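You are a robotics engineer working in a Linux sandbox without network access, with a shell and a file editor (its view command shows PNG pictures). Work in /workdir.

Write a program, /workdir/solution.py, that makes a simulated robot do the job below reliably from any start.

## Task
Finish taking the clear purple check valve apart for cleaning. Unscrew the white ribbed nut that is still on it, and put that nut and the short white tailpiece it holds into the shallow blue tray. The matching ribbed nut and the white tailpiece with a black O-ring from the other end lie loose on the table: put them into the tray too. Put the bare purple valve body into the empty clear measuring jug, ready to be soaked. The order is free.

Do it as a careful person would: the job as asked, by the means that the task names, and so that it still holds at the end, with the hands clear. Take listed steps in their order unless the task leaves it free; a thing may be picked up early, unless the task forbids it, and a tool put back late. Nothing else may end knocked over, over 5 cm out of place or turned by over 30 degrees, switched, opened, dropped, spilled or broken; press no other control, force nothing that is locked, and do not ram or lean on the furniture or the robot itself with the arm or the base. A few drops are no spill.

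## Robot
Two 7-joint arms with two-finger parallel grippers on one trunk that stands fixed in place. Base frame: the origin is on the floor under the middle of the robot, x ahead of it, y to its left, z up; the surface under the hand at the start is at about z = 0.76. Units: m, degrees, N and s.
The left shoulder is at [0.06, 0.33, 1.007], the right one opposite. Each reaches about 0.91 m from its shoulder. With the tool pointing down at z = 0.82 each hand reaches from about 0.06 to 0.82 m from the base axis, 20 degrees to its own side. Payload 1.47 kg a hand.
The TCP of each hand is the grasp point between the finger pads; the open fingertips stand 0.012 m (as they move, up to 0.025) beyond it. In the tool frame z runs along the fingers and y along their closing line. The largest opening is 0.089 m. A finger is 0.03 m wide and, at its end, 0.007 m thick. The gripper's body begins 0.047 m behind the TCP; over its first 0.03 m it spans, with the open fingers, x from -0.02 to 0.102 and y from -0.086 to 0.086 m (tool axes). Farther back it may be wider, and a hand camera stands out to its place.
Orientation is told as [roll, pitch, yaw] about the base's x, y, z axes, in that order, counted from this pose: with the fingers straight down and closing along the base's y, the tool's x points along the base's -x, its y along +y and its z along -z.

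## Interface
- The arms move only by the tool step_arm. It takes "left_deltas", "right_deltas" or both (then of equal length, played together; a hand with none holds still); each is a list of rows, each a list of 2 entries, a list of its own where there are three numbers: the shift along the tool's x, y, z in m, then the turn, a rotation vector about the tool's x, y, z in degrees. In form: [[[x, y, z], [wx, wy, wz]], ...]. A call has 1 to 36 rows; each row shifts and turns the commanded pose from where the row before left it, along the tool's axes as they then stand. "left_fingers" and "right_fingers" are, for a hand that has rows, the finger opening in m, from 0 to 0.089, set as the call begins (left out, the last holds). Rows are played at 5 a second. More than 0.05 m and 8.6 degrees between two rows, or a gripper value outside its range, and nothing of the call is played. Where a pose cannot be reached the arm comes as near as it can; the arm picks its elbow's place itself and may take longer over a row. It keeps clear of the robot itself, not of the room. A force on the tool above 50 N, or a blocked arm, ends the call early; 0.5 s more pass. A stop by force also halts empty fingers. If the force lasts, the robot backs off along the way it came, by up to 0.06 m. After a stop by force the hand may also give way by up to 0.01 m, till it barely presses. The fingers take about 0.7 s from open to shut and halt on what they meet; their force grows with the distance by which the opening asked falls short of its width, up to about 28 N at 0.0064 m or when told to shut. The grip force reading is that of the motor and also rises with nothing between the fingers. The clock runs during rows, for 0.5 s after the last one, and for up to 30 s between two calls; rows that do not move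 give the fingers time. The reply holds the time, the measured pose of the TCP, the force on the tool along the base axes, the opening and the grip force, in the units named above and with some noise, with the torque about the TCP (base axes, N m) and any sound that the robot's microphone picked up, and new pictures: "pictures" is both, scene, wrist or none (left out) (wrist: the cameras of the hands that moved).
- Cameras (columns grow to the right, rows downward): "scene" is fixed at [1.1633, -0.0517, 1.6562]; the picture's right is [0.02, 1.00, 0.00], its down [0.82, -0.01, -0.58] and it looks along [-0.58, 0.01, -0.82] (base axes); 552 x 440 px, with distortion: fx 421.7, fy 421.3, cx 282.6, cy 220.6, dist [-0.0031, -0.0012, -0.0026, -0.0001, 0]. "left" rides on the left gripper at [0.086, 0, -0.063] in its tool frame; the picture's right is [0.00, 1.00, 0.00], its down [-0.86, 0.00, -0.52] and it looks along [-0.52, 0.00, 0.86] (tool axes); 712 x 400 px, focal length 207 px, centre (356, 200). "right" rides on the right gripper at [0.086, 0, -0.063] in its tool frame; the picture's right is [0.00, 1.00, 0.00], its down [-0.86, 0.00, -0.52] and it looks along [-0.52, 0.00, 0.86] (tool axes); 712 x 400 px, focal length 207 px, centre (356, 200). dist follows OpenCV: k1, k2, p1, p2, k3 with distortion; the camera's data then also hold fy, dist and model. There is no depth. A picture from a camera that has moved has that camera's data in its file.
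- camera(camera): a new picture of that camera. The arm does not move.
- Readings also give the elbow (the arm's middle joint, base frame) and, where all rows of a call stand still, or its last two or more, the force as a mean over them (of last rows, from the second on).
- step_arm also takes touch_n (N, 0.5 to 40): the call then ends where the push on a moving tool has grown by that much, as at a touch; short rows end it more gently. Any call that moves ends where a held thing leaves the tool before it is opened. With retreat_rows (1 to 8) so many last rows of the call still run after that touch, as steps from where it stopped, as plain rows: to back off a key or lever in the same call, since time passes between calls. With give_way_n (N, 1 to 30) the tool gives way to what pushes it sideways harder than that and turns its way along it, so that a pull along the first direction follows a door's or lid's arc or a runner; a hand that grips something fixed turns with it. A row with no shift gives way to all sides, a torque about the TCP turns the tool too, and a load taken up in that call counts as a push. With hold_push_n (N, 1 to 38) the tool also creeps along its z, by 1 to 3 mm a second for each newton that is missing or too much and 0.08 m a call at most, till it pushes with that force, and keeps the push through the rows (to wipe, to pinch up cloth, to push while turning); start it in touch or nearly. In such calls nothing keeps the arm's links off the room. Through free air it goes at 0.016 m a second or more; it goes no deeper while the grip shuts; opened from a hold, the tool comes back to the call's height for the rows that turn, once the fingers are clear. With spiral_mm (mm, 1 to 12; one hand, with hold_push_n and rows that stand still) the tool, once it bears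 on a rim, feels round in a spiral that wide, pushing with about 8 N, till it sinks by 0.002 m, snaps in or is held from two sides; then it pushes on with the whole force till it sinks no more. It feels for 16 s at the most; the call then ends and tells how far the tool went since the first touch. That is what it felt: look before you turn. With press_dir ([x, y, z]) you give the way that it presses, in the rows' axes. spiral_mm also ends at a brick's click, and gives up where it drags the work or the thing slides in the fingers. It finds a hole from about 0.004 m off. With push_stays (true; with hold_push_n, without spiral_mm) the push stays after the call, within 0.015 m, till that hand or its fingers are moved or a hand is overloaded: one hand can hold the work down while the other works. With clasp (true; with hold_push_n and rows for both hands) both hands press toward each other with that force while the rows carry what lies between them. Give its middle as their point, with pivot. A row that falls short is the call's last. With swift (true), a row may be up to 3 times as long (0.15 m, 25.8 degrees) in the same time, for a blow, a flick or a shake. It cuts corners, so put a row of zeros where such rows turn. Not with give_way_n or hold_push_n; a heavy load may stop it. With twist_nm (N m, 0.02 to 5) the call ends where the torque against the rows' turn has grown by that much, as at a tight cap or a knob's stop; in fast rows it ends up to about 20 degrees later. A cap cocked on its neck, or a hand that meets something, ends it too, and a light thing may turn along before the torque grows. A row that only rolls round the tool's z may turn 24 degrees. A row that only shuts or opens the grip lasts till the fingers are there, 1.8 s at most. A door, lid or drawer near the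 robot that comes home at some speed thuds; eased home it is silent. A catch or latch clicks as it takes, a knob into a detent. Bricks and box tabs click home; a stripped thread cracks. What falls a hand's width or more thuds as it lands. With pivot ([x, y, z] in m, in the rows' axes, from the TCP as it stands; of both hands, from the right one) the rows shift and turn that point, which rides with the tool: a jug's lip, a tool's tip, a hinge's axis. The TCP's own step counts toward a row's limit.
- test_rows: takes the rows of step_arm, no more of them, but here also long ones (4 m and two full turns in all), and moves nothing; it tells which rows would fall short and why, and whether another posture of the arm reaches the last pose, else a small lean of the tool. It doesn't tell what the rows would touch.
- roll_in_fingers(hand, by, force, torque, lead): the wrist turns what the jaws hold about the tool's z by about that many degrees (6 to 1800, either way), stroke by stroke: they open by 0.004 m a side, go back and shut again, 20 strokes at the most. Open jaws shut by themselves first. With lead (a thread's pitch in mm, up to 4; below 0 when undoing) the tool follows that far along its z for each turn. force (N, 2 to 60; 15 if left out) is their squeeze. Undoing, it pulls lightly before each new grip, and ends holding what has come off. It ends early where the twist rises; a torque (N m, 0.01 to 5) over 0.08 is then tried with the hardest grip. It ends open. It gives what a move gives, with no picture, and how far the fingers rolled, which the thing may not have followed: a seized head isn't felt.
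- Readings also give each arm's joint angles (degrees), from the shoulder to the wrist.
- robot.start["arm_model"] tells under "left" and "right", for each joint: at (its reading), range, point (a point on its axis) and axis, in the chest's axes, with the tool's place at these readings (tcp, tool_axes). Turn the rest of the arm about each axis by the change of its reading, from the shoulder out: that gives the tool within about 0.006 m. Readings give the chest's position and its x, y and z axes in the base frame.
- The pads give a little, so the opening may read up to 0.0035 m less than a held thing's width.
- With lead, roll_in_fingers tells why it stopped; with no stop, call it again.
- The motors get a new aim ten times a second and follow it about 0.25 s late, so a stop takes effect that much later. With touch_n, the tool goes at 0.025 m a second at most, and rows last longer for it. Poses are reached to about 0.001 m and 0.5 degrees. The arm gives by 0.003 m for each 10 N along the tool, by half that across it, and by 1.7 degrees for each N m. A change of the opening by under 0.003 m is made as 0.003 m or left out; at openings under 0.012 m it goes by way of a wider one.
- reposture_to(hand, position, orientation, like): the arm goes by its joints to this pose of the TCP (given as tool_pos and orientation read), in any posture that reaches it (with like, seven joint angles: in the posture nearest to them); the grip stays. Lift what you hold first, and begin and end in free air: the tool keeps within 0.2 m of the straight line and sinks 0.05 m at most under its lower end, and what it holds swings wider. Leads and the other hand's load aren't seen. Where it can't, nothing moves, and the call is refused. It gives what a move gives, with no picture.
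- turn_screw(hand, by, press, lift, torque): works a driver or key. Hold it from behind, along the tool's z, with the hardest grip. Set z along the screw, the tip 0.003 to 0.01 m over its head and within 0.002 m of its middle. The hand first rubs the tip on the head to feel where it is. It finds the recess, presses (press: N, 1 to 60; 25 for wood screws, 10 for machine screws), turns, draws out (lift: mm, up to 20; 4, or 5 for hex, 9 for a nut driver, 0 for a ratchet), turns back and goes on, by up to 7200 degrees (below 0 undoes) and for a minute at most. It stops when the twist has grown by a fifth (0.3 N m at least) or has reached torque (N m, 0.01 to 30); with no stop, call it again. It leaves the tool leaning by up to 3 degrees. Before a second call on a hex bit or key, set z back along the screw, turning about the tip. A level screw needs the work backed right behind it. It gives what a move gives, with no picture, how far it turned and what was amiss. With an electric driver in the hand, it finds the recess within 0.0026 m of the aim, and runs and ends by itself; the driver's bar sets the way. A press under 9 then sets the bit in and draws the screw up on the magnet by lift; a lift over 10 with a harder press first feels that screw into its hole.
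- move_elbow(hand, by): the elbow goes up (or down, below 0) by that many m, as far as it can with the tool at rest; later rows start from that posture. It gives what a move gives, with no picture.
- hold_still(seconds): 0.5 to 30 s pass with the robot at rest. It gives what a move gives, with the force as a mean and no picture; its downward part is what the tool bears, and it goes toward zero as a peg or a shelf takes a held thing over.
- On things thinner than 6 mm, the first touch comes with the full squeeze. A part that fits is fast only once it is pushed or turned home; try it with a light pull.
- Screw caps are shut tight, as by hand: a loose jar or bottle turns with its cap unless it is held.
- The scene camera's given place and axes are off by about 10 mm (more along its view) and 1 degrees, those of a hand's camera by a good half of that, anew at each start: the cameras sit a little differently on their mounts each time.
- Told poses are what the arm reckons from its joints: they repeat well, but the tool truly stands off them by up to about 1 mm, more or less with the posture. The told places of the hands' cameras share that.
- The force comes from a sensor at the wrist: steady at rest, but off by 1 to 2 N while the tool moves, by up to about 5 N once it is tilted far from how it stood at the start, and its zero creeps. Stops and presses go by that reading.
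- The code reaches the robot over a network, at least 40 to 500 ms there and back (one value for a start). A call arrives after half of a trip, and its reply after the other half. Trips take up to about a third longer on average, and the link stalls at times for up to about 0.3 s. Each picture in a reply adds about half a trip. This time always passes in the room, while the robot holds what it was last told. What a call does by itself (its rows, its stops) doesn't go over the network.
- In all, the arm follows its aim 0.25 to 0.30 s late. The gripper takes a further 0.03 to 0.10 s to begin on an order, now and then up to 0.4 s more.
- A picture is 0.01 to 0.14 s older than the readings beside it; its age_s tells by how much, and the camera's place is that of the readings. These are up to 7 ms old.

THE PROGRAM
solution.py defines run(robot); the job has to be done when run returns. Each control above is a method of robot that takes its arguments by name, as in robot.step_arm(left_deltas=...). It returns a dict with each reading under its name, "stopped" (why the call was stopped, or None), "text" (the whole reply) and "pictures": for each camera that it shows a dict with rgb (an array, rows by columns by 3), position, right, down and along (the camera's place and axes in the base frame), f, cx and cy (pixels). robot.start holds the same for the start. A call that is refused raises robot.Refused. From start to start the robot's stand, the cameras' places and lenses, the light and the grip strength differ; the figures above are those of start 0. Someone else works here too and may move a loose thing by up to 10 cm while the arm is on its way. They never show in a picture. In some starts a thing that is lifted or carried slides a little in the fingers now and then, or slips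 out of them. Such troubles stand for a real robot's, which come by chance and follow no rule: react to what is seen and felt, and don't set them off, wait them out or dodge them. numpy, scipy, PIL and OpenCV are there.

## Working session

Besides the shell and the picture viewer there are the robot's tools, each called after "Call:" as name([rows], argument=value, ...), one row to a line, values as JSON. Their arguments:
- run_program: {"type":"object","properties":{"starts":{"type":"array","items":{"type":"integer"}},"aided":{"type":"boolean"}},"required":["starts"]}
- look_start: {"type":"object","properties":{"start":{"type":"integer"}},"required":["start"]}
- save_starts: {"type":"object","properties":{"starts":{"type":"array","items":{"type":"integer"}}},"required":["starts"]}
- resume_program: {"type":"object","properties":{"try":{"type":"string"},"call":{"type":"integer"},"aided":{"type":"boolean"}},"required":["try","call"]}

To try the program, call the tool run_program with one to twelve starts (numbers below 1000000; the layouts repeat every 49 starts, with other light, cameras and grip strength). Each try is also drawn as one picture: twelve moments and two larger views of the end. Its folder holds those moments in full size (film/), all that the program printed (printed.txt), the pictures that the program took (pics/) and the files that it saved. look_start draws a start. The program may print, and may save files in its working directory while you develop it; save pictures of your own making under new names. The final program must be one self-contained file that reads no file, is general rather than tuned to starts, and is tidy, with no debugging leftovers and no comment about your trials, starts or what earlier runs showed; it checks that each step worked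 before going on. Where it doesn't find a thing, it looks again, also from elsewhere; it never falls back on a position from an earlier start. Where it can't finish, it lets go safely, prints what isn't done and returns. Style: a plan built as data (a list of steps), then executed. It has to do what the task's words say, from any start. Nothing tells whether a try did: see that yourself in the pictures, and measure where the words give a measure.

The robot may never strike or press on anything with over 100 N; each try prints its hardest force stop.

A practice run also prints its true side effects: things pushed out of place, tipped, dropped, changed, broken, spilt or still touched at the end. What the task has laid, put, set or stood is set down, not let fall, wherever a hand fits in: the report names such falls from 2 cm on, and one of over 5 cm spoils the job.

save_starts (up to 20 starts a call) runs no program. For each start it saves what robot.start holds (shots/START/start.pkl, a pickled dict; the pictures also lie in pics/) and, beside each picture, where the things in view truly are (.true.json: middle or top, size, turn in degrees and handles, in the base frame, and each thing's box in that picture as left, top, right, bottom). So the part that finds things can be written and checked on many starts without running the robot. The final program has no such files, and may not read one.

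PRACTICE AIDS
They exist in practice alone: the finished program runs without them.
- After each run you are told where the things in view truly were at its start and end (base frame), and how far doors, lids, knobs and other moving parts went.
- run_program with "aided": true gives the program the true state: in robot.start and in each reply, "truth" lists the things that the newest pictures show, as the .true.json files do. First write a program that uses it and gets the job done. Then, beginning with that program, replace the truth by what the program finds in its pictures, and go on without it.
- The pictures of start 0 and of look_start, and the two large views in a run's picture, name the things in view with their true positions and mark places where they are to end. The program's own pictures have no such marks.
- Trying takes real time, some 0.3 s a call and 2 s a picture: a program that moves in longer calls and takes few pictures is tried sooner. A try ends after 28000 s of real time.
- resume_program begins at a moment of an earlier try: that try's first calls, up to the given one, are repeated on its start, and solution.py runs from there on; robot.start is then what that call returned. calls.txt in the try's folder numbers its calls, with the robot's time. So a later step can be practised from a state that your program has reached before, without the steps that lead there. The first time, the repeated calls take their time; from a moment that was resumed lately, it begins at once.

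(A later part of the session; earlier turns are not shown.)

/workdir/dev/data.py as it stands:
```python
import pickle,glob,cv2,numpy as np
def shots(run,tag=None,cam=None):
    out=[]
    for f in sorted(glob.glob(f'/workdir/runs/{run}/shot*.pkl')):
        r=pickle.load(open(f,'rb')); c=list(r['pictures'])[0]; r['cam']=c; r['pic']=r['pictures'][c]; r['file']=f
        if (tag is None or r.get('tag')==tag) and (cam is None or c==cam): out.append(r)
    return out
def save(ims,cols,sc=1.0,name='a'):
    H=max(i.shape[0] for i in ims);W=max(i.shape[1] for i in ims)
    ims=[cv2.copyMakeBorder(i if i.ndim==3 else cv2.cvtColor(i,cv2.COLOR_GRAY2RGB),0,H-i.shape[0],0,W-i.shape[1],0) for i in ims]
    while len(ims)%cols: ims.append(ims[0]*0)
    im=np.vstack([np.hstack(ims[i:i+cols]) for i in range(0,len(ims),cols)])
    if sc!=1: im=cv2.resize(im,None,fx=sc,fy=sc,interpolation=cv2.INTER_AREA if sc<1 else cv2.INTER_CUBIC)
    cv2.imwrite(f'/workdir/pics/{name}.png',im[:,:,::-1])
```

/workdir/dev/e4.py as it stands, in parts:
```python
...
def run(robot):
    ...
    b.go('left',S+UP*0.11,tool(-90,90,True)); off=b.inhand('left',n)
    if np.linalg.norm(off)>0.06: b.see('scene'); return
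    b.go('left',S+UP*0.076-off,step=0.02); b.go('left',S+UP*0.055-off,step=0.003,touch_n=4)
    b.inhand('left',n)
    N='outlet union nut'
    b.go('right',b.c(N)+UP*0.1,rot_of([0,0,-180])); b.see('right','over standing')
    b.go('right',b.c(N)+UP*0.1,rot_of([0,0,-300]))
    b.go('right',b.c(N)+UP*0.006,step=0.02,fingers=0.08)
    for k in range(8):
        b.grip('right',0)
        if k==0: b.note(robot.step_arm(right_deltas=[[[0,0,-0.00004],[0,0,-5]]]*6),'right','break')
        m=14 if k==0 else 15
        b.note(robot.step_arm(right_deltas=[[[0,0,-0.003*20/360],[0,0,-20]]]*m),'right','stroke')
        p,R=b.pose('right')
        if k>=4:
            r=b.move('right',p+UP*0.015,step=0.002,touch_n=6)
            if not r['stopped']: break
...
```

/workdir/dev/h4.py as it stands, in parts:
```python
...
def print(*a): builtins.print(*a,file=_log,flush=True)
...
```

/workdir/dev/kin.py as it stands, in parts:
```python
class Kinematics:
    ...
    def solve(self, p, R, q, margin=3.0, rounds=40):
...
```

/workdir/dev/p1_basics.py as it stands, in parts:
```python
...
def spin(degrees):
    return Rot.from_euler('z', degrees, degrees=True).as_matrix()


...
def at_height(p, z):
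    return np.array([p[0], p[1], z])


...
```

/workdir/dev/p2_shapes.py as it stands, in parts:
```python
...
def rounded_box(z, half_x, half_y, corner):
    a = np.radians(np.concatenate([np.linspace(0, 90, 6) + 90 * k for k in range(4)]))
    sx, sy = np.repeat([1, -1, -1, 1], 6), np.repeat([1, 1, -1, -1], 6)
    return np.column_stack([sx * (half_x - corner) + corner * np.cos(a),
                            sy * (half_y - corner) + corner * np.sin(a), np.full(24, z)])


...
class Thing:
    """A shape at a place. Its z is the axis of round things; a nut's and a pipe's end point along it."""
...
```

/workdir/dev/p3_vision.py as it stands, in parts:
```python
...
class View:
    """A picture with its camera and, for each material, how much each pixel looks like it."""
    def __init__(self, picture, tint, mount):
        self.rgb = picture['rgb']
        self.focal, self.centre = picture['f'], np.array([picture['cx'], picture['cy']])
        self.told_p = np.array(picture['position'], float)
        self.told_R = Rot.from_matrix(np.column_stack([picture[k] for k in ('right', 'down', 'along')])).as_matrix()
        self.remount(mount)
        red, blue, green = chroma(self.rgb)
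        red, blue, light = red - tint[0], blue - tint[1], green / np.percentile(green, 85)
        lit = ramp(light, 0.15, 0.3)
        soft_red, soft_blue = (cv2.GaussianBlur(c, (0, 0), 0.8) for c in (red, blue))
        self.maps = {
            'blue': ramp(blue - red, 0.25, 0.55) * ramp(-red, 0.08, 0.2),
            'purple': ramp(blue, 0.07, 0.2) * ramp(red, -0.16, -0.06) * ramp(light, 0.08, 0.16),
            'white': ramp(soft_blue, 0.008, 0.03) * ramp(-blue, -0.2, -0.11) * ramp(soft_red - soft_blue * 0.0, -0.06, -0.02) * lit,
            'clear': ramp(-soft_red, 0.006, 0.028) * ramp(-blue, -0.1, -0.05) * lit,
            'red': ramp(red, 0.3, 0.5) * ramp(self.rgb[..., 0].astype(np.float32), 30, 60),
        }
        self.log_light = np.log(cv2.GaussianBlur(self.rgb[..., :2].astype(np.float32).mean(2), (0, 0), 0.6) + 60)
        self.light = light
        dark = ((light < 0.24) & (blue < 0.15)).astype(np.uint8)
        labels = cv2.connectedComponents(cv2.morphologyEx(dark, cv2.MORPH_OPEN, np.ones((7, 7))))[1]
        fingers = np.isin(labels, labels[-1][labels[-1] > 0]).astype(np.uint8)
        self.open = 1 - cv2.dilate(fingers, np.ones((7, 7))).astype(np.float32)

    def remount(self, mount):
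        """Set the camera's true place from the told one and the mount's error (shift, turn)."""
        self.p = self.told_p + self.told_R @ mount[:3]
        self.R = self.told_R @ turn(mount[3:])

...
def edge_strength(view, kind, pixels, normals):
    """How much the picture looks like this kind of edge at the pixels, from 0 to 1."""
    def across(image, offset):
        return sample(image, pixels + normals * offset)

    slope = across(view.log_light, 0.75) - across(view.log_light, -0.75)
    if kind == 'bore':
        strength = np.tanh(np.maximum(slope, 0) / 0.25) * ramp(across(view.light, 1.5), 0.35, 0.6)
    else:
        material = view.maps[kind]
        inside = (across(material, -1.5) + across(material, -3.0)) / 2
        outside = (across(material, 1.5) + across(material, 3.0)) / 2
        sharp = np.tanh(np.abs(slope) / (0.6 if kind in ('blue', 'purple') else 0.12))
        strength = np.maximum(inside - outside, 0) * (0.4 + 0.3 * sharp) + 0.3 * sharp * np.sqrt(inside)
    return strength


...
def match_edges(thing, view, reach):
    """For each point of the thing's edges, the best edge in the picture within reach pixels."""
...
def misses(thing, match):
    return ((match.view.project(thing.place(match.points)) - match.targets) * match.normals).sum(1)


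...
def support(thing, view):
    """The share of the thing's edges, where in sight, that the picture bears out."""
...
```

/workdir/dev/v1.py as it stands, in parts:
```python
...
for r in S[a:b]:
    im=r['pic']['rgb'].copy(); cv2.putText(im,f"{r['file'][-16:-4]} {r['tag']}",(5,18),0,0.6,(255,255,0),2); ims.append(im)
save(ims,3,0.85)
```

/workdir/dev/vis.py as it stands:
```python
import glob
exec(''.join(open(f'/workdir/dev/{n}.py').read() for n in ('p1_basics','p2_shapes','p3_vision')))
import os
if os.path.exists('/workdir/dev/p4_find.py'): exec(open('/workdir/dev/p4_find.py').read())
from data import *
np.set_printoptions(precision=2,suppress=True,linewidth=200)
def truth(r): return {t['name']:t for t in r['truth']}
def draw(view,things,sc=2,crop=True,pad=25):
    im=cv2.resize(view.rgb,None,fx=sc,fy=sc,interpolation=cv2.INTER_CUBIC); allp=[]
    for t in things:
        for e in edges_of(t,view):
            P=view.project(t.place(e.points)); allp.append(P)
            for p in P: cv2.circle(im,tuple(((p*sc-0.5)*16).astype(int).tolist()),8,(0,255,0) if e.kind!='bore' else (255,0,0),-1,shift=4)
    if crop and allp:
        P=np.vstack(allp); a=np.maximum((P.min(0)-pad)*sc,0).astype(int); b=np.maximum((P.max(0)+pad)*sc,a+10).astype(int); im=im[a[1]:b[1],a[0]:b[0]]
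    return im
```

View /workdir/pics/a.png

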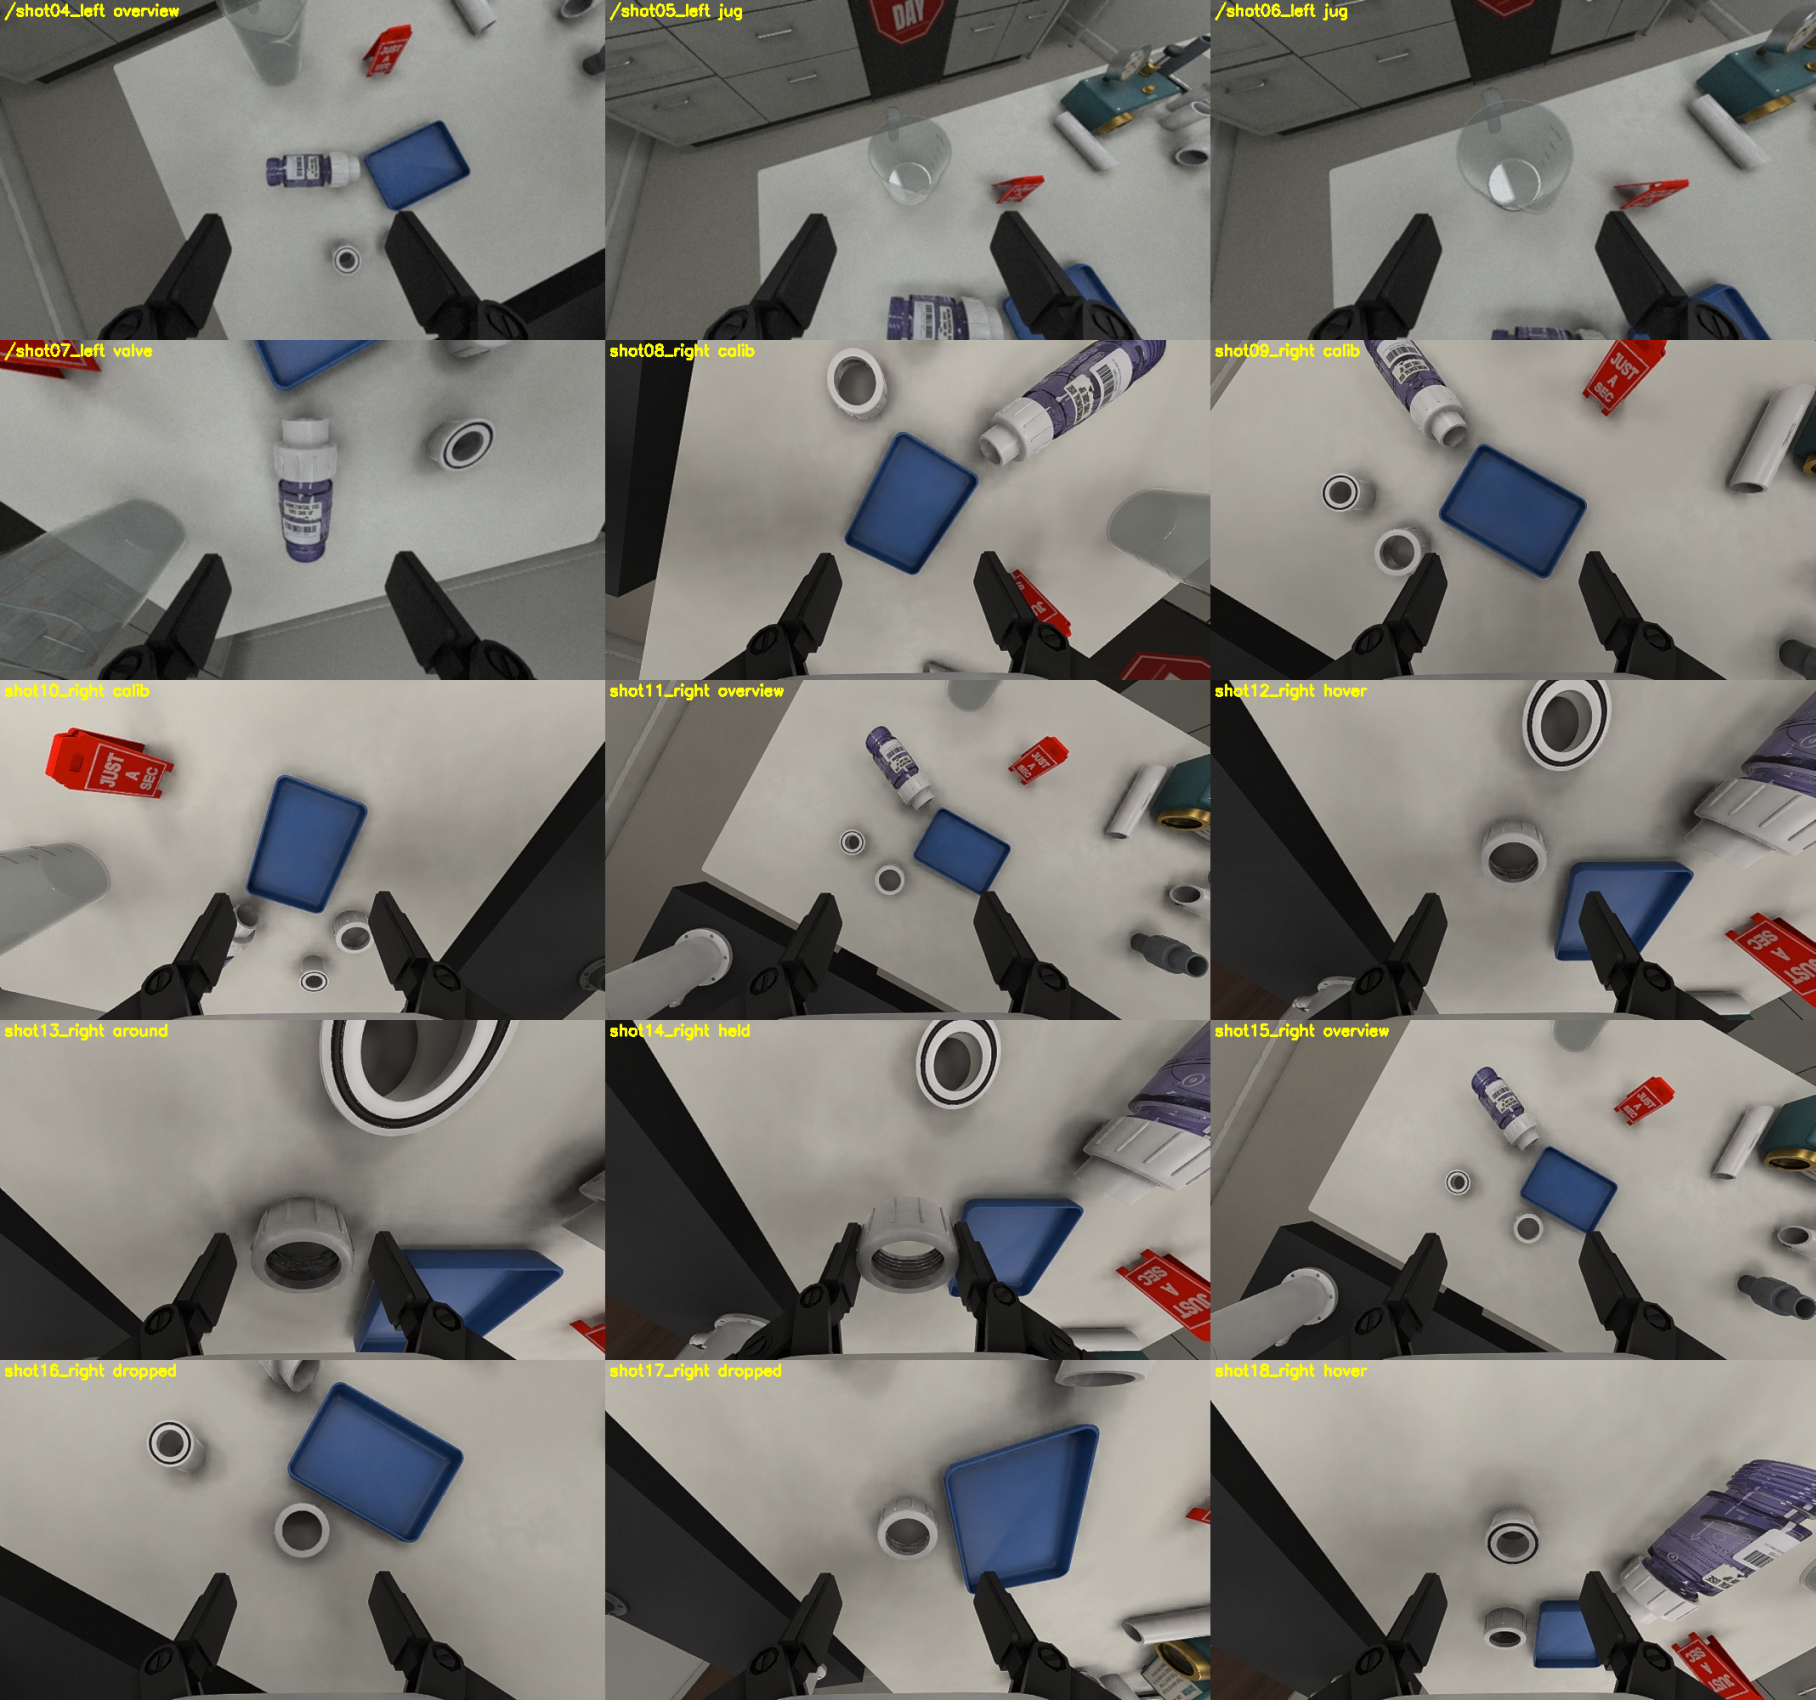

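```bash
cd /workdir/dev; cat > t2.py <<'E'
from vis import *
from scipy.optimize import least_squares
M=pickle.load(open('mounts.pkl','rb'))
def tray_shape(d):
    return Shape('tray', [Section(np.vstack([rounded_box(0.0, d[0], d[1], d[2]), rounded_box(d[6], d[3], d[4], d[5])]), 'blue')], [], 0.104, 0.0)
D={}
for (i,c),(m,tint) in M.items():
    V=[]
    for r in shots(f'010_start{i}',None,c):
        T=truth(r).get('blue parts tray')
        if T is None or r['tag'] in('jug',): continue
        v=View(r['pic'],tint,m); t=Thing(TRAY,at_height(T['centre'],0.76),spin(T['yaw']))
        if abs(T['tilt'])<0.5 and support(t,v)>0.5: V.append((v,t))
    D[i,c]=V
d=np.array([.083,.058,.010,.085,.060,.012,.02])
def corner_pts(d,pts,d0):
    # move outline points with the dims
    s=pts[:,2]/d0[6]; out=pts.copy()
    hx0=d0[0]+(d0[3]-d0[0])*s; hy0=d0[1]+(d0[4]-d0[1])*s; r0=d0[2]+(d0[5]-d0[2])*s
    hx=d[0]+(d[3]-d[0])*s; hy=d[1]+(d[4]-d[1])*s; r=d[2]+(d[5]-d[2])*s
    for k,(h0,h) in enumerate(((hx0,hx),(hy0,hy))):
        a=np.abs(pts[:,k]); o=np.maximum(a-(h0-r0),0)
        out[:,k]=np.sign(pts[:,k])*((a-o)*(h-r)/(h0-r0)+o*r/r0)
    out[:,2]=s*d[6]; return out
P={k:np.r_[M[k][0],0] for k in D}; keys=list(D); F={k:D[k][0][0].focal for k in D}
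for it in range(4):
    sh=tray_shape(d); MM={}
    for k in keys:
        MM[k]=[]
        for v,t in D[k]:
            v.remount(P[k][:6]); v.focal=F[k]*(1+P[k][6]); t.shape=sh; MM[k].append((t,match_edges(t,v,3)))
    def res_k(k,p,dd):
        out=[]
        for t,m in MM[k]:
            m.view.remount(p[:6]); m.view.focal=F[k]*(1+p[6])
            out.append(misses(t,m._replace(points=corner_pts(dd,m.points,d)))*np.sqrt(m.weights))
        return np.concatenate(out)
    n=7*len(keys)+7; H=np.zeros((n,n)); g=np.zeros(n)
    for j,k in enumerate(keys):
        x=np.r_[P[k],d]; r=res_k(k,x[:7],x[7:]); J=np.column_stack([(res_k(k,*np.split(x+e*1e-6,[7]))-r)/1e-6 for e in np.eye(14)])
        w=1/(1+(r/0.7)**2)**2; ix=np.r_[7*j+np.arange(7),n-7+np.arange(7)]
        H[np.ix_(ix,ix)]+=J.T@(J*w[:,None]); g[ix]+=J.T@(w*r)
    dx=-np.linalg.solve(H+np.eye(n)*1e-3,g)
    for j,k in enumerate(keys): P[k]=P[k]+dx[7*j:7*j+7]
    d=d+dx[-7:]; print(d*1000, np.median(np.abs(r)))
for k in keys: print(k,len(D[k]),F[k],P[k][:3]*1000,np.degrees(P[k][3:6]),'f%%%.2f'%(P[k][6]*100),' diff',(M[k][0][:3]-P[k][:3])*1000,np.degrees(M[k][0][3:]-P[k][3:6]))
A=np.array([P[k] for k in keys]); print(A.mean(0)*[1e3,1e3,1e3,57,57,57,100],A.std(0)*[1e3,1e3,1e3,57,57,57,100])
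pickle.dump({k:(P[k][:6],M[k][1]) for k in keys},open('mounts_true.pkl','wb'))
E
python3 t2.py
```

```text
[82.58 57.5  10.03 84.77 59.77 11.94 18.97] 0.48361372109502443
[82.34 57.28  9.91 84.6  59.58 11.87 18.35] 0.37178289272803283
[82.13 57.17  9.71 84.5  59.44 11.85 17.91] 0.2500000000000002
[81.95 57.08  9.5  84.44 59.36 11.83 17.58] 0.2438374173088954
(6, 'left') 5 206.9 [ 0.81 -3.42 20.1 ] [ 0.05 -0.82 -0.02] f%-3.53  diff [ -3.12   0.28 -12.2 ] [-0.12  0.75  0.11]
(6, 'right') 13 206.9 [8.42 1.55 4.07] [0.02 0.43 0.25] f%-1.93  diff [-0.17 -0.1  -8.03] [-0.28 -0.16 -0.22]
(7, 'left') 4 206.9 [ 8.82  8.3  18.95] [-0.26 -0.34 -0.42] f%-6.09  diff [ -2.96  -0.03 -19.43] [-0.27  0.7   0.43]
(7, 'right') 11 206.9 [-0.53 -2.15 -1.06] [ 0.78  0.43 -0.03] f%-0.94  diff [ 1.62 -1.   -6.01] [-0.38 -0.56  0.05]
(8, 'left') 6 206.9 [-2.19  1.71 13.26] [0.26 0.01 0.49] f%-1.08  diff [-0.28 -0.53 -6.93] [-0.22  0.02 -0.47]
(8, 'right') 13 206.9 [ 0.21 -3.76 -0.91] [-0.76  0.12  0.45] f%-0.72  diff [ 1.23  1.9  -5.74] [ 0.3  -0.33 -0.37]
(9, 'left') 6 206.9 [-0.43  0.73  8.83] [-0.44 -0.24 -0.28] f%-1.04  diff [-3.23  0.13 -5.92] [-0.06  0.6   0.41]
(9, 'right') 14 206.9 [ 2.99 -3.11 -4.42] [-0.36 -0.14 -0.56] f%-0.31  diff [ 0.53  1.25 -4.58] [-0.08 -0.13  0.46]
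(10, 'left') 6 206.9 [ 1.28 12.11 14.95] [ 0.5  -0.29 -0.04] f%-1.70  diff [-2.13 -3.24 -6.77] [-0.85  0.32  0.53]
(10, 'right') 14 206.9 [-0.19  0.75 -0.  ] [-0.08 -0.37 -0.03] f%-1.74  diff [-0.23 -0.12 -8.39] [-0.2  -0.16  0.04]
(11, 'left') 6 206.9 [-1.94  6.51 -0.15] [ 0.08  0.02 -0.39] f%0.52  diff [-0.29 -0.46 -2.76] [-0.16  0.03  0.31]
(11, 'right') 11 206.9 [-1.51  1.01 18.25] [-0.34 -0.05  0.13] f%-1.75  diff [ 1.69  0.99 -7.75] [-0.07 -0.34  0.02]
(13, 'left') 6 206.9 [1.83 5.68 3.03] [-0.37 -0.48  0.1 ] f%-1.44  diff [-1.58  0.56 -7.93] [ 0.09  0.34 -0.19]
(13, 'right') 10 206.9 [-2.72 -5.33  9.11] [-0.14 -0.58  0.1 ] f%-1.17  diff [-0.98 -0.11 -6.88] [-0.13  0.26 -0.15]
(14, 'left') 6 206.9 [-6.36  2.69  4.78] [-0.19 -0.59  0.15] f%-1.79  diff [-1.81 -0.32 -8.54] [-0.18  0.4  -0.12]
(14, 'right') 12 206.9 [-1.57  2.34 18.67] [-0.56 -0.28 -0.74] f%-0.76  diff [ 1.22 -0.8  -5.81] [-0.2  -0.19  0.54]
[ 0.43  1.6   7.97 -0.11 -0.2  -0.05 -1.59] [3.73 4.6  8.14 0.38 0.34 0.33 1.43]
```

```bash
cd /workdir/dev; python3 - <<'E'
s=open('t2.py').read()
s=s.replace("v.focal=F[k]*(1+P[k][6]); ","").replace("; m.view.focal=F[k]*(1+p[6])","")
s=s.replace("misses(t,m._replace(points=corner_pts(dd,m.points,d)))*","(misses(t,m._replace(points=corner_pts(dd,m.points,d)))+p[6]*100)*")
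s=s.replace("range(4):","range(8):")
open('t2.py','w').write(s)
E
python3 t2.py
```

```text
[83.39 58.32 10.57 85.61 60.63 12.81 19.33] 0.48361372109502443
[83.48 58.39 10.68 85.78 60.79 13.06 18.95] 0.33185244492150157
[83.48 58.38 10.83 85.8  60.79 13.13 18.61] 0.25713470931887233
[83.47 58.34 10.96 85.78 60.76 13.13 18.36] 0.22903014719484233
[83.38 58.24 10.99 85.72 60.69 13.09 18.14] 0.2205588361322472
[83.28 58.14 10.93 85.65 60.63 13.04 17.97] 0.19911565821231555
[83.2  58.04 10.86 85.59 60.57 12.99 17.85] 0.18042419315913516
[83.14 57.99 10.83 85.56 60.53 12.95 17.77] 0.1604984647630856
(6, 'left') 5 206.9 [-1.42 -3.95 11.8 ] [-0.05 -0.31 -0.05] f%-0.92  diff [-0.88  0.81 -3.89] [-0.02  0.24  0.14]
(6, 'right') 13 206.9 [8.19 1.4  0.25] [0.   0.54 0.24] f%-1.09  diff [ 0.06  0.05 -4.21] [-0.26 -0.27 -0.2 ]
(7, 'left') 4 206.9 [5.57 8.82 2.71] [-0.15  0.38 -0.46] f%-0.75  diff [ 0.3  -0.56 -3.19] [-0.38 -0.03  0.47]
(7, 'right') 11 206.9 [-1.08 -2.31 -3.19] [ 0.75  0.54 -0.12] f%-0.86  diff [ 2.17 -0.83 -3.88] [-0.35 -0.67  0.14]
(8, 'left') 6 206.9 [-2.74  1.94 11.51] [0.32 0.19 0.57] f%-1.05  diff [ 0.27 -0.76 -5.18] [-0.28 -0.16 -0.55]
(8, 'right') 13 206.9 [-0.14 -4.04 -2.75] [-0.79  0.18  0.49] f%-0.84  diff [ 1.58  2.19 -3.9 ] [ 0.33 -0.39 -0.41]
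(9, 'left') 6 206.9 [-0.82  0.16  5.46] [-0.57 -0.16 -0.41] f%-0.64  diff [-2.84  0.69 -2.55] [0.07 0.51 0.55]
(9, 'right') 14 206.9 [ 3.62 -3.35 -5.78] [-0.33 -0.25 -0.58] f%-0.77  diff [-0.1   1.49 -3.21] [-0.11 -0.03  0.49]
(10, 'left') 6 206.9 [ 0.52 11.43 10.81] [ 0.39 -0.09 -0.09] f%-0.71  diff [-1.36 -2.55 -2.62] [-0.74  0.11  0.58]
(10, 'right') 14 206.9 [-1.36  0.34 -3.28] [-0.18 -0.1  -0.17] f%-1.02  diff [ 0.95  0.29 -5.12] [-0.1  -0.42  0.18]
(11, 'left') 6 206.9 [-0.97  6.81  1.04] [ 0.16 -0.16 -0.45] f%-0.85  diff [-1.25 -0.76 -3.95] [-0.24  0.21  0.37]
(11, 'right') 11 206.9 [-2.18  0.83 14.2 ] [-0.34  0.14  0.17] f%-0.85  diff [ 2.36  1.17 -3.7 ] [-0.08 -0.53 -0.01]
(13, 'left') 6 206.9 [0.67 5.51 1.1 ] [-0.35 -0.23  0.17] f%-1.13  diff [-0.42  0.73 -6.  ] [ 0.07  0.09 -0.27]
(13, 'right') 10 206.9 [-3.11 -5.17  6.65] [-0.11 -0.47  0.06] f%-1.02  diff [-0.59 -0.27 -4.42] [-0.15  0.16 -0.11]
(14, 'left') 6 206.9 [-7.3   2.58  0.7 ] [-0.22 -0.34  0.1 ] f%-0.89  diff [-0.87 -0.21 -4.45] [-0.14  0.15 -0.07]
(14, 'right') 12 206.9 [-1.65  2.63 15.97] [-0.48 -0.29 -0.78] f%-0.74  diff [ 1.3  -1.08 -3.11] [-0.28 -0.19  0.58]
[-0.26  1.48  4.2  -0.12 -0.03 -0.08 -0.88] [3.49 4.65 6.66 0.37 0.31 0.37 0.14]
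```

```bash
cd /workdir/dev; cat > v2.py <<'E'
from vis import *
M=pickle.load(open('mounts_true.pkl','rb'))
r=shots('010_start8','around')[0]; im=r['pic']['rgb']
r2=shots('010_start8','hover')[1]
S=shots('009_start1')
print([(k,r['cam'],r['tag']) for k,r in enumerate(S)])
ims=[]
for r in S:
    if r['cam']=='scene': continue
    im=r['pic']['rgb'].copy(); cv2.putText(im,f"{r['file'][-16:-4]} {r['tag']}",(5,18),0,0.6,(255,255,0),2); ims.append(im)
print(len(ims))
save(ims[8:][:12],3,0.85,'a'); save(ims[20:][:15],3,0.85,'b')
E
python3 v2.py
```

```text
[(0, 'scene', ''), (1, 'right', 'over inlet union nut'), (2, 'right', 'near inlet union nut'), (3, 'right', 'held inlet union nut'), (4, 'right', 'held inlet union nut'), (5, 'right', 'after'), (6, 'scene', ''), (7, 'right', 'over inlet tailpiece'), (8, 'right', 'near inlet tailpiece'), (9, 'right', 'held inlet tailpiece'), (10, 'right', 'held inlet tailpiece'), (11, 'right', 'after'), (12, 'left', 'over valve'), (13, 'left', 'near valve'), (14, 'left', 'held clear check valve'), (15, 'left', 'held clear check valve'), (16, 'left', 'held clear check valve'), (17, 'right', 'over standing'), (18, 'left', 'nut off'), (19, 'right', 'held outlet union nut'), (20, 'right', 'held outlet union nut'), (21, 'right', 'after'), (22, 'left', ''), (23, 'right', 'over outlet tailpiece'), (24, 'right', 'held outlet tailpiece'), (25, 'right', 'held outlet tailpiece'), (26, 'right', 'after'), (27, 'left', 'standing body'), (28, 'left', 'near standing body'), (29, 'left', 'held clear check valve'), (30, 'scene', ''), (31, 'left', 'held clear check valve'), (32, 'left', 'held clear check valve'), (33, 'left', 'held clear check valve'), (34, 'left', 'held clear check valve'), (35, 'scene', ''), (36, 'left', 'after'), (37, 'left', 'after')]
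34
```

View /workdir/pics/a.png

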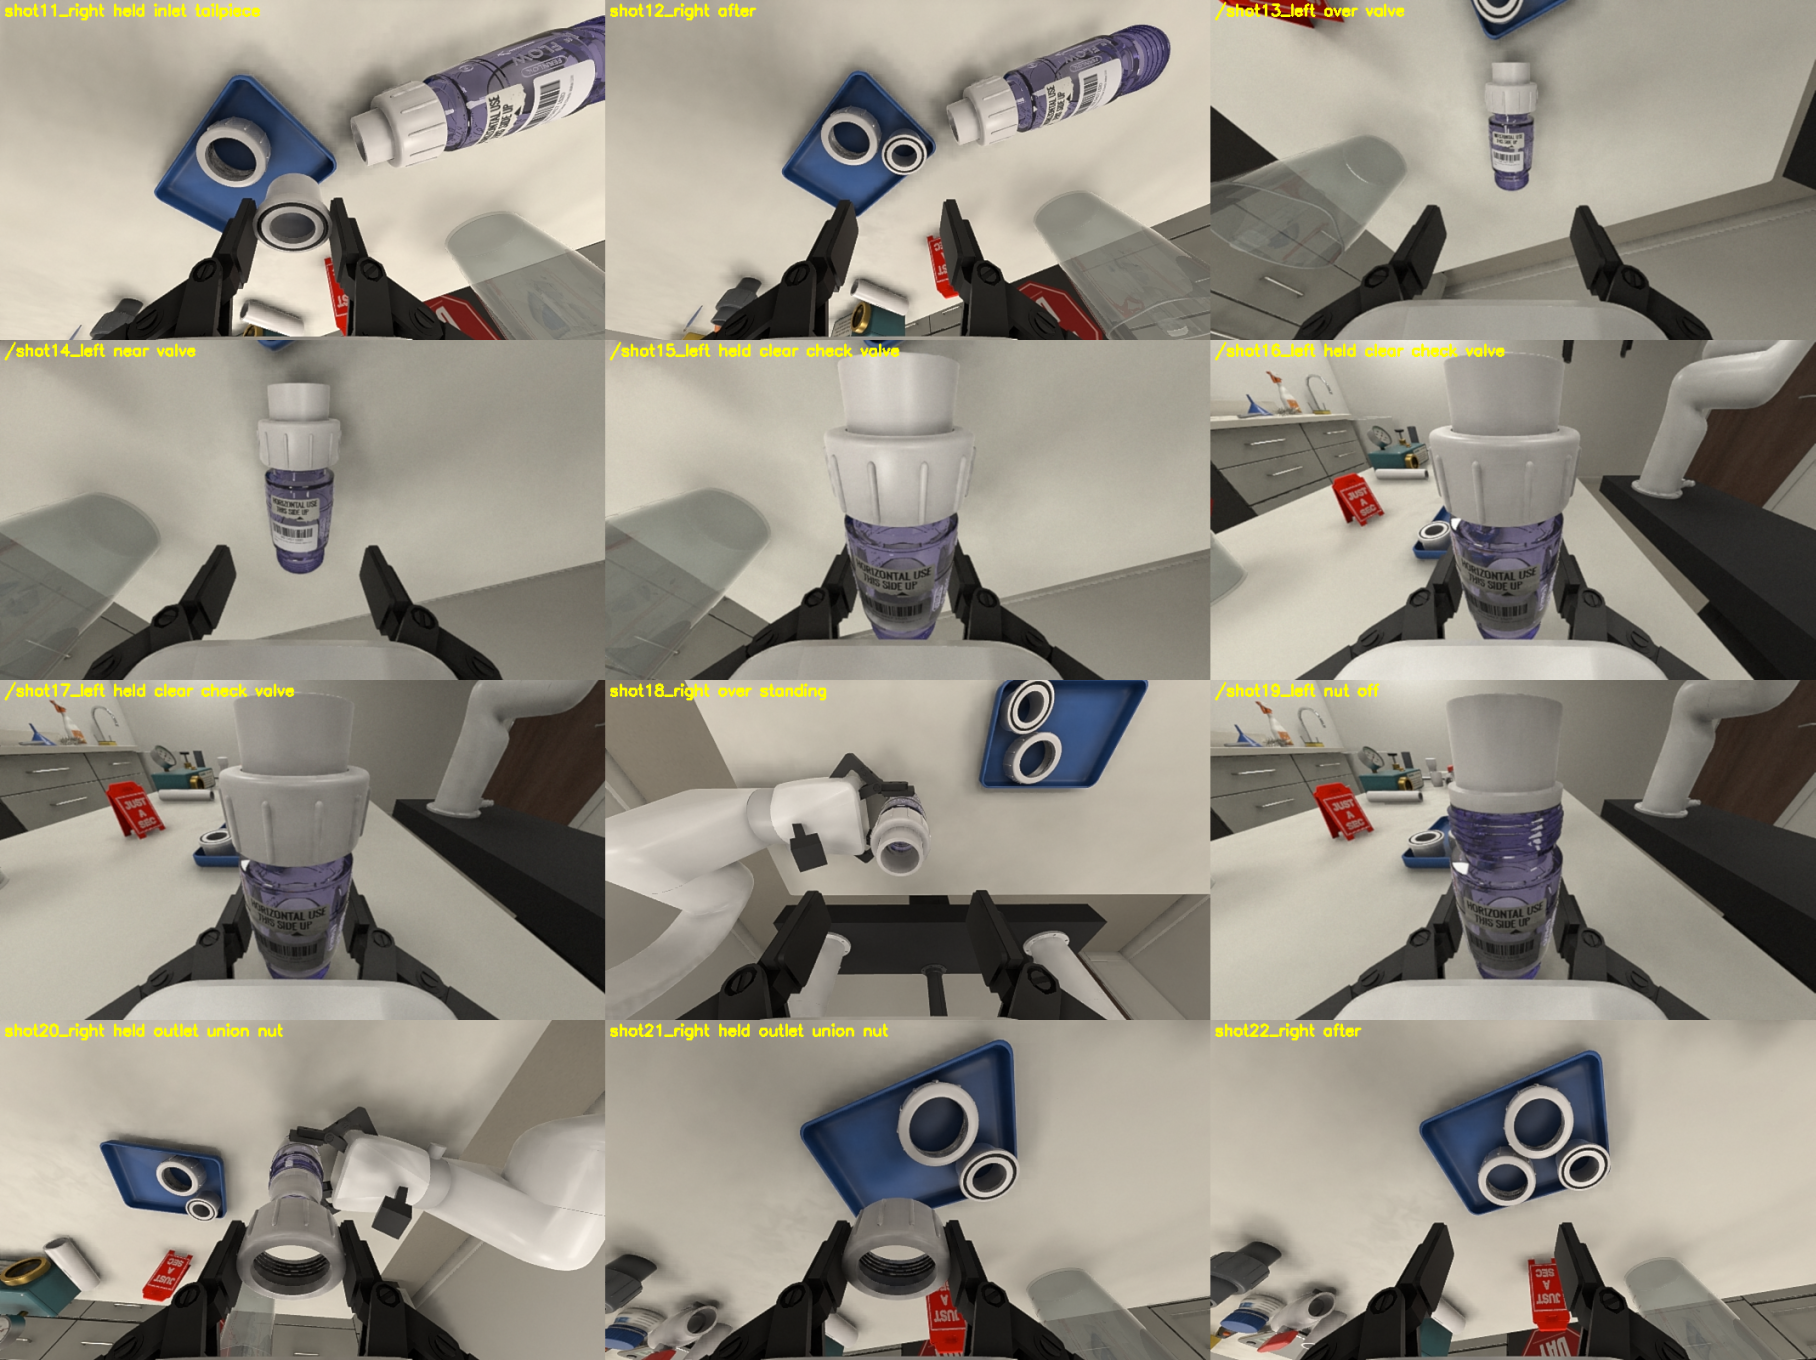

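View /workdir/pics/b.png

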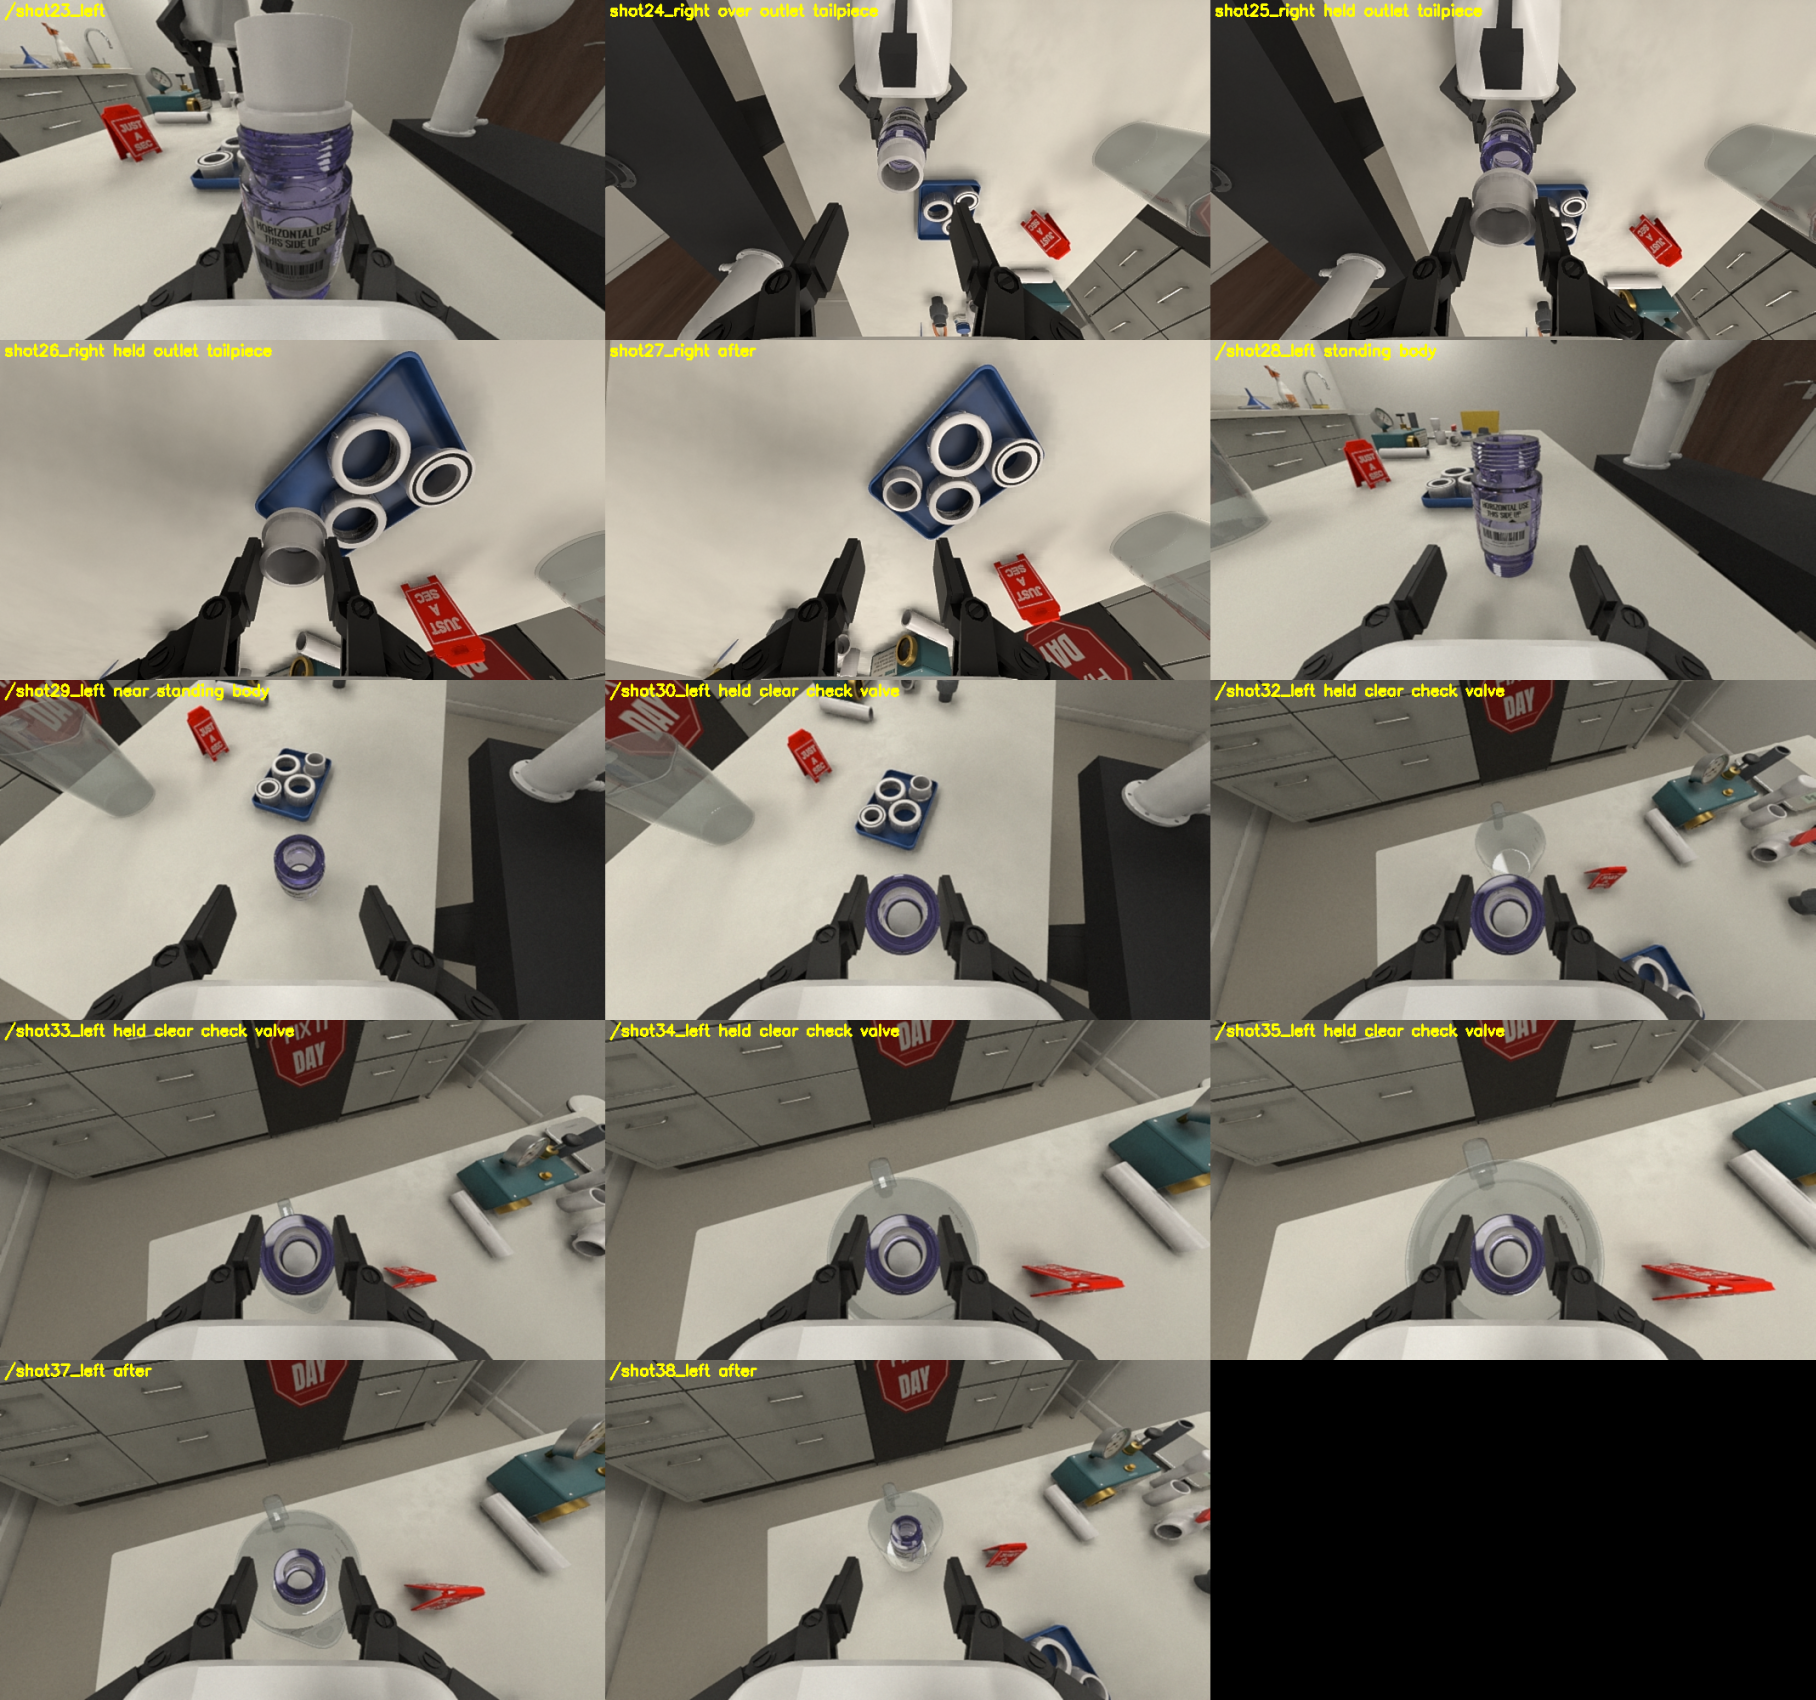

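```bash
cd /workdir/dev; python3 - <<'E'
s=open('p3_vision.py').read()
s=s.replace("""        self.log_light = np.log(cv2.GaussianBlur(self.rgb[..., :2].astype(np.float32).mean(2), (0, 0), 0.6) + 60)
        self.light = light
""","""        self.grey = cv2.GaussianBlur(self.rgb.astype(np.float32).mean(2), (0, 0), 0.6) / table_level
        self.light = light
""")
s=s.replace("""        red, blue, light = red - tint[0], blue - tint[1], green / np.percentile(green, 85)
""","""        table_level = np.percentile(green, 85)
        red, blue, light = red - tint[0], blue - tint[1], green / table_level
""")
s=s.replace("soft_red - soft_blue * 0.0","soft_red")
s=s.replace("across(view.log_light, 0.75) - across(view.log_light, -0.75)","across(view.grey, 0.75) - across(view.grey, -0.75)")
s=s.replace("np.maximum(slope, 0) / 0.25","np.maximum(slope, 0) / 0.2").replace("(0.6 if kind in ('blue', 'purple') else 0.12)","(0.4 if kind in ('blue', 'purple') else 0.12)")
s=s.replace("""        self.open = 1 - cv2.dilate(fingers, np.ones((7, 7))).astype(np.float32)
""","""        self.open = 1 - cv2.dilate(fingers, np.ones((7, 7))).astype(np.float32)
        self.open[int(0.86 * len(light)):] = 0
""")
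open('p3_vision.py','w').write(s)
s=open('t2.py').read()
s=s.replace("dx=-np.linalg.solve(H+np.eye(n)*1e-3,g)","H[-4,-4]+=1e12;H[-3,-3]+=1e12;H[-1,-1]+=1e12; dx=-np.linalg.solve(H+np.eye(n)*1e-3,g)").replace("M=pickle.load(open('mounts.pkl'","M=pickle.load(open('mounts.pkl'")
open('t2.py','w').write(s)
E
python3 t2.py
```

```text
[82.76 57.86  9.46 85.   60.   12.12 20.  ] 0.520171250216644
[82.68 57.88  9.23 85.   60.   12.16 20.  ] 0.3781482023030859
[82.63 57.94  9.14 85.   60.   12.19 20.  ] 0.27671186998487246
[82.59 57.94  9.02 85.   60.   12.21 20.  ] 0.23719962953094717
[82.55 57.93  8.93 85.   60.   12.22 20.  ] 0.2229216970140358
[82.51 57.91  8.92 85.   60.   12.22 20.  ] 0.22516258770687453
[82.46 57.89  8.91 85.   60.   12.22 20.  ] 0.21831417232325687
[82.42 57.87  8.88 85.   60.   12.22 20.  ] 0.21903887856751042
(6, 'left') 5 206.9 [-1.07 -1.91 10.62] [ 0.29 -0.32 -0.08] f%-0.69  diff [-1.23 -1.23 -2.71] [-0.36  0.25  0.17]
(6, 'right') 13 206.9 [ 7.82  1.68 -1.71] [0.02 0.62 0.17] f%-0.66  diff [ 0.43 -0.23 -2.24] [-0.28 -0.35 -0.14]
(7, 'left') 4 206.9 [4.61 9.24 2.02] [-0.11  0.56 -0.47] f%-0.53  diff [ 1.26 -0.97 -2.5 ] [-0.42 -0.21  0.48]
(7, 'right') 9 206.9 [-0.94 -3.03 -5.7 ] [ 0.57  0.49 -0.18] f%-0.42  diff [ 2.03 -0.12 -1.37] [-0.17 -0.61  0.2 ]
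(8, 'left') 6 206.9 [-3.52  2.4  10.14] [0.37 0.31 0.57] f%-0.72  diff [ 1.05 -1.23 -3.82] [-0.33 -0.28 -0.55]
(8, 'right') 11 206.9 [-0.58 -3.67 -4.8 ] [-0.82  0.26  0.43] f%-0.40  diff [ 2.02  1.82 -1.84] [ 0.36 -0.48 -0.35]
(9, 'left') 6 206.9 [-0.67  1.9   4.57] [-0.29 -0.14 -0.39] f%-0.45  diff [-2.99 -1.04 -1.66] [-0.21  0.49  0.53]
(9, 'right') 12 206.9 [ 2.52 -2.11 -7.18] [-0.17 -0.05 -0.45] f%-0.60  diff [ 0.99  0.25 -1.82] [-0.27 -0.23  0.36]
(10, 'left') 6 206.9 [ 0.12 12.53  9.75] [ 0.54  0.   -0.14] f%-0.44  diff [-0.97 -3.66 -1.56] [-0.89  0.02  0.63]
(10, 'right') 13 206.9 [-1.28  0.51 -5.44] [-0.18 -0.13 -0.12] f%-0.67  diff [ 0.86  0.13 -2.96] [-0.1  -0.4   0.12]
(11, 'left') 6 206.9 [-1.51  7.93  0.09] [ 0.33 -0.06 -0.47] f%-0.63  diff [-0.72 -1.88 -3.01] [-0.4   0.11  0.39]
(11, 'right') 10 206.9 [-2.68  1.98 12.42] [-0.22  0.19  0.04] f%-0.58  diff [ 2.86  0.02 -1.92] [-0.2  -0.58  0.11]
(13, 'left') 6 206.9 [ 0.44  6.63 -0.21] [-0.19 -0.19  0.18] f%-0.77  diff [-0.19 -0.38 -4.69] [-0.1   0.06 -0.27]
(13, 'right') 9 206.9 [-3.19 -4.95  4.81] [-0.09 -0.46  0.08] f%-0.62  diff [-0.51 -0.49 -2.58] [-0.18  0.14 -0.13]
(14, 'left') 6 206.9 [-7.95  3.3  -0.76] [-0.11 -0.25  0.09] f%-0.57  diff [-0.22 -0.93 -3.  ] [-0.25  0.06 -0.06]
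(14, 'right') 10 206.9 [-1.3   2.36 13.93] [-0.6  -0.34 -0.82] f%-0.31  diff [ 0.95 -0.81 -1.07] [-0.16 -0.13  0.62]
[-0.57  2.18  2.66 -0.04  0.03 -0.1  -0.57] [3.4  4.75 6.77 0.37 0.32 0.35 0.13]
```

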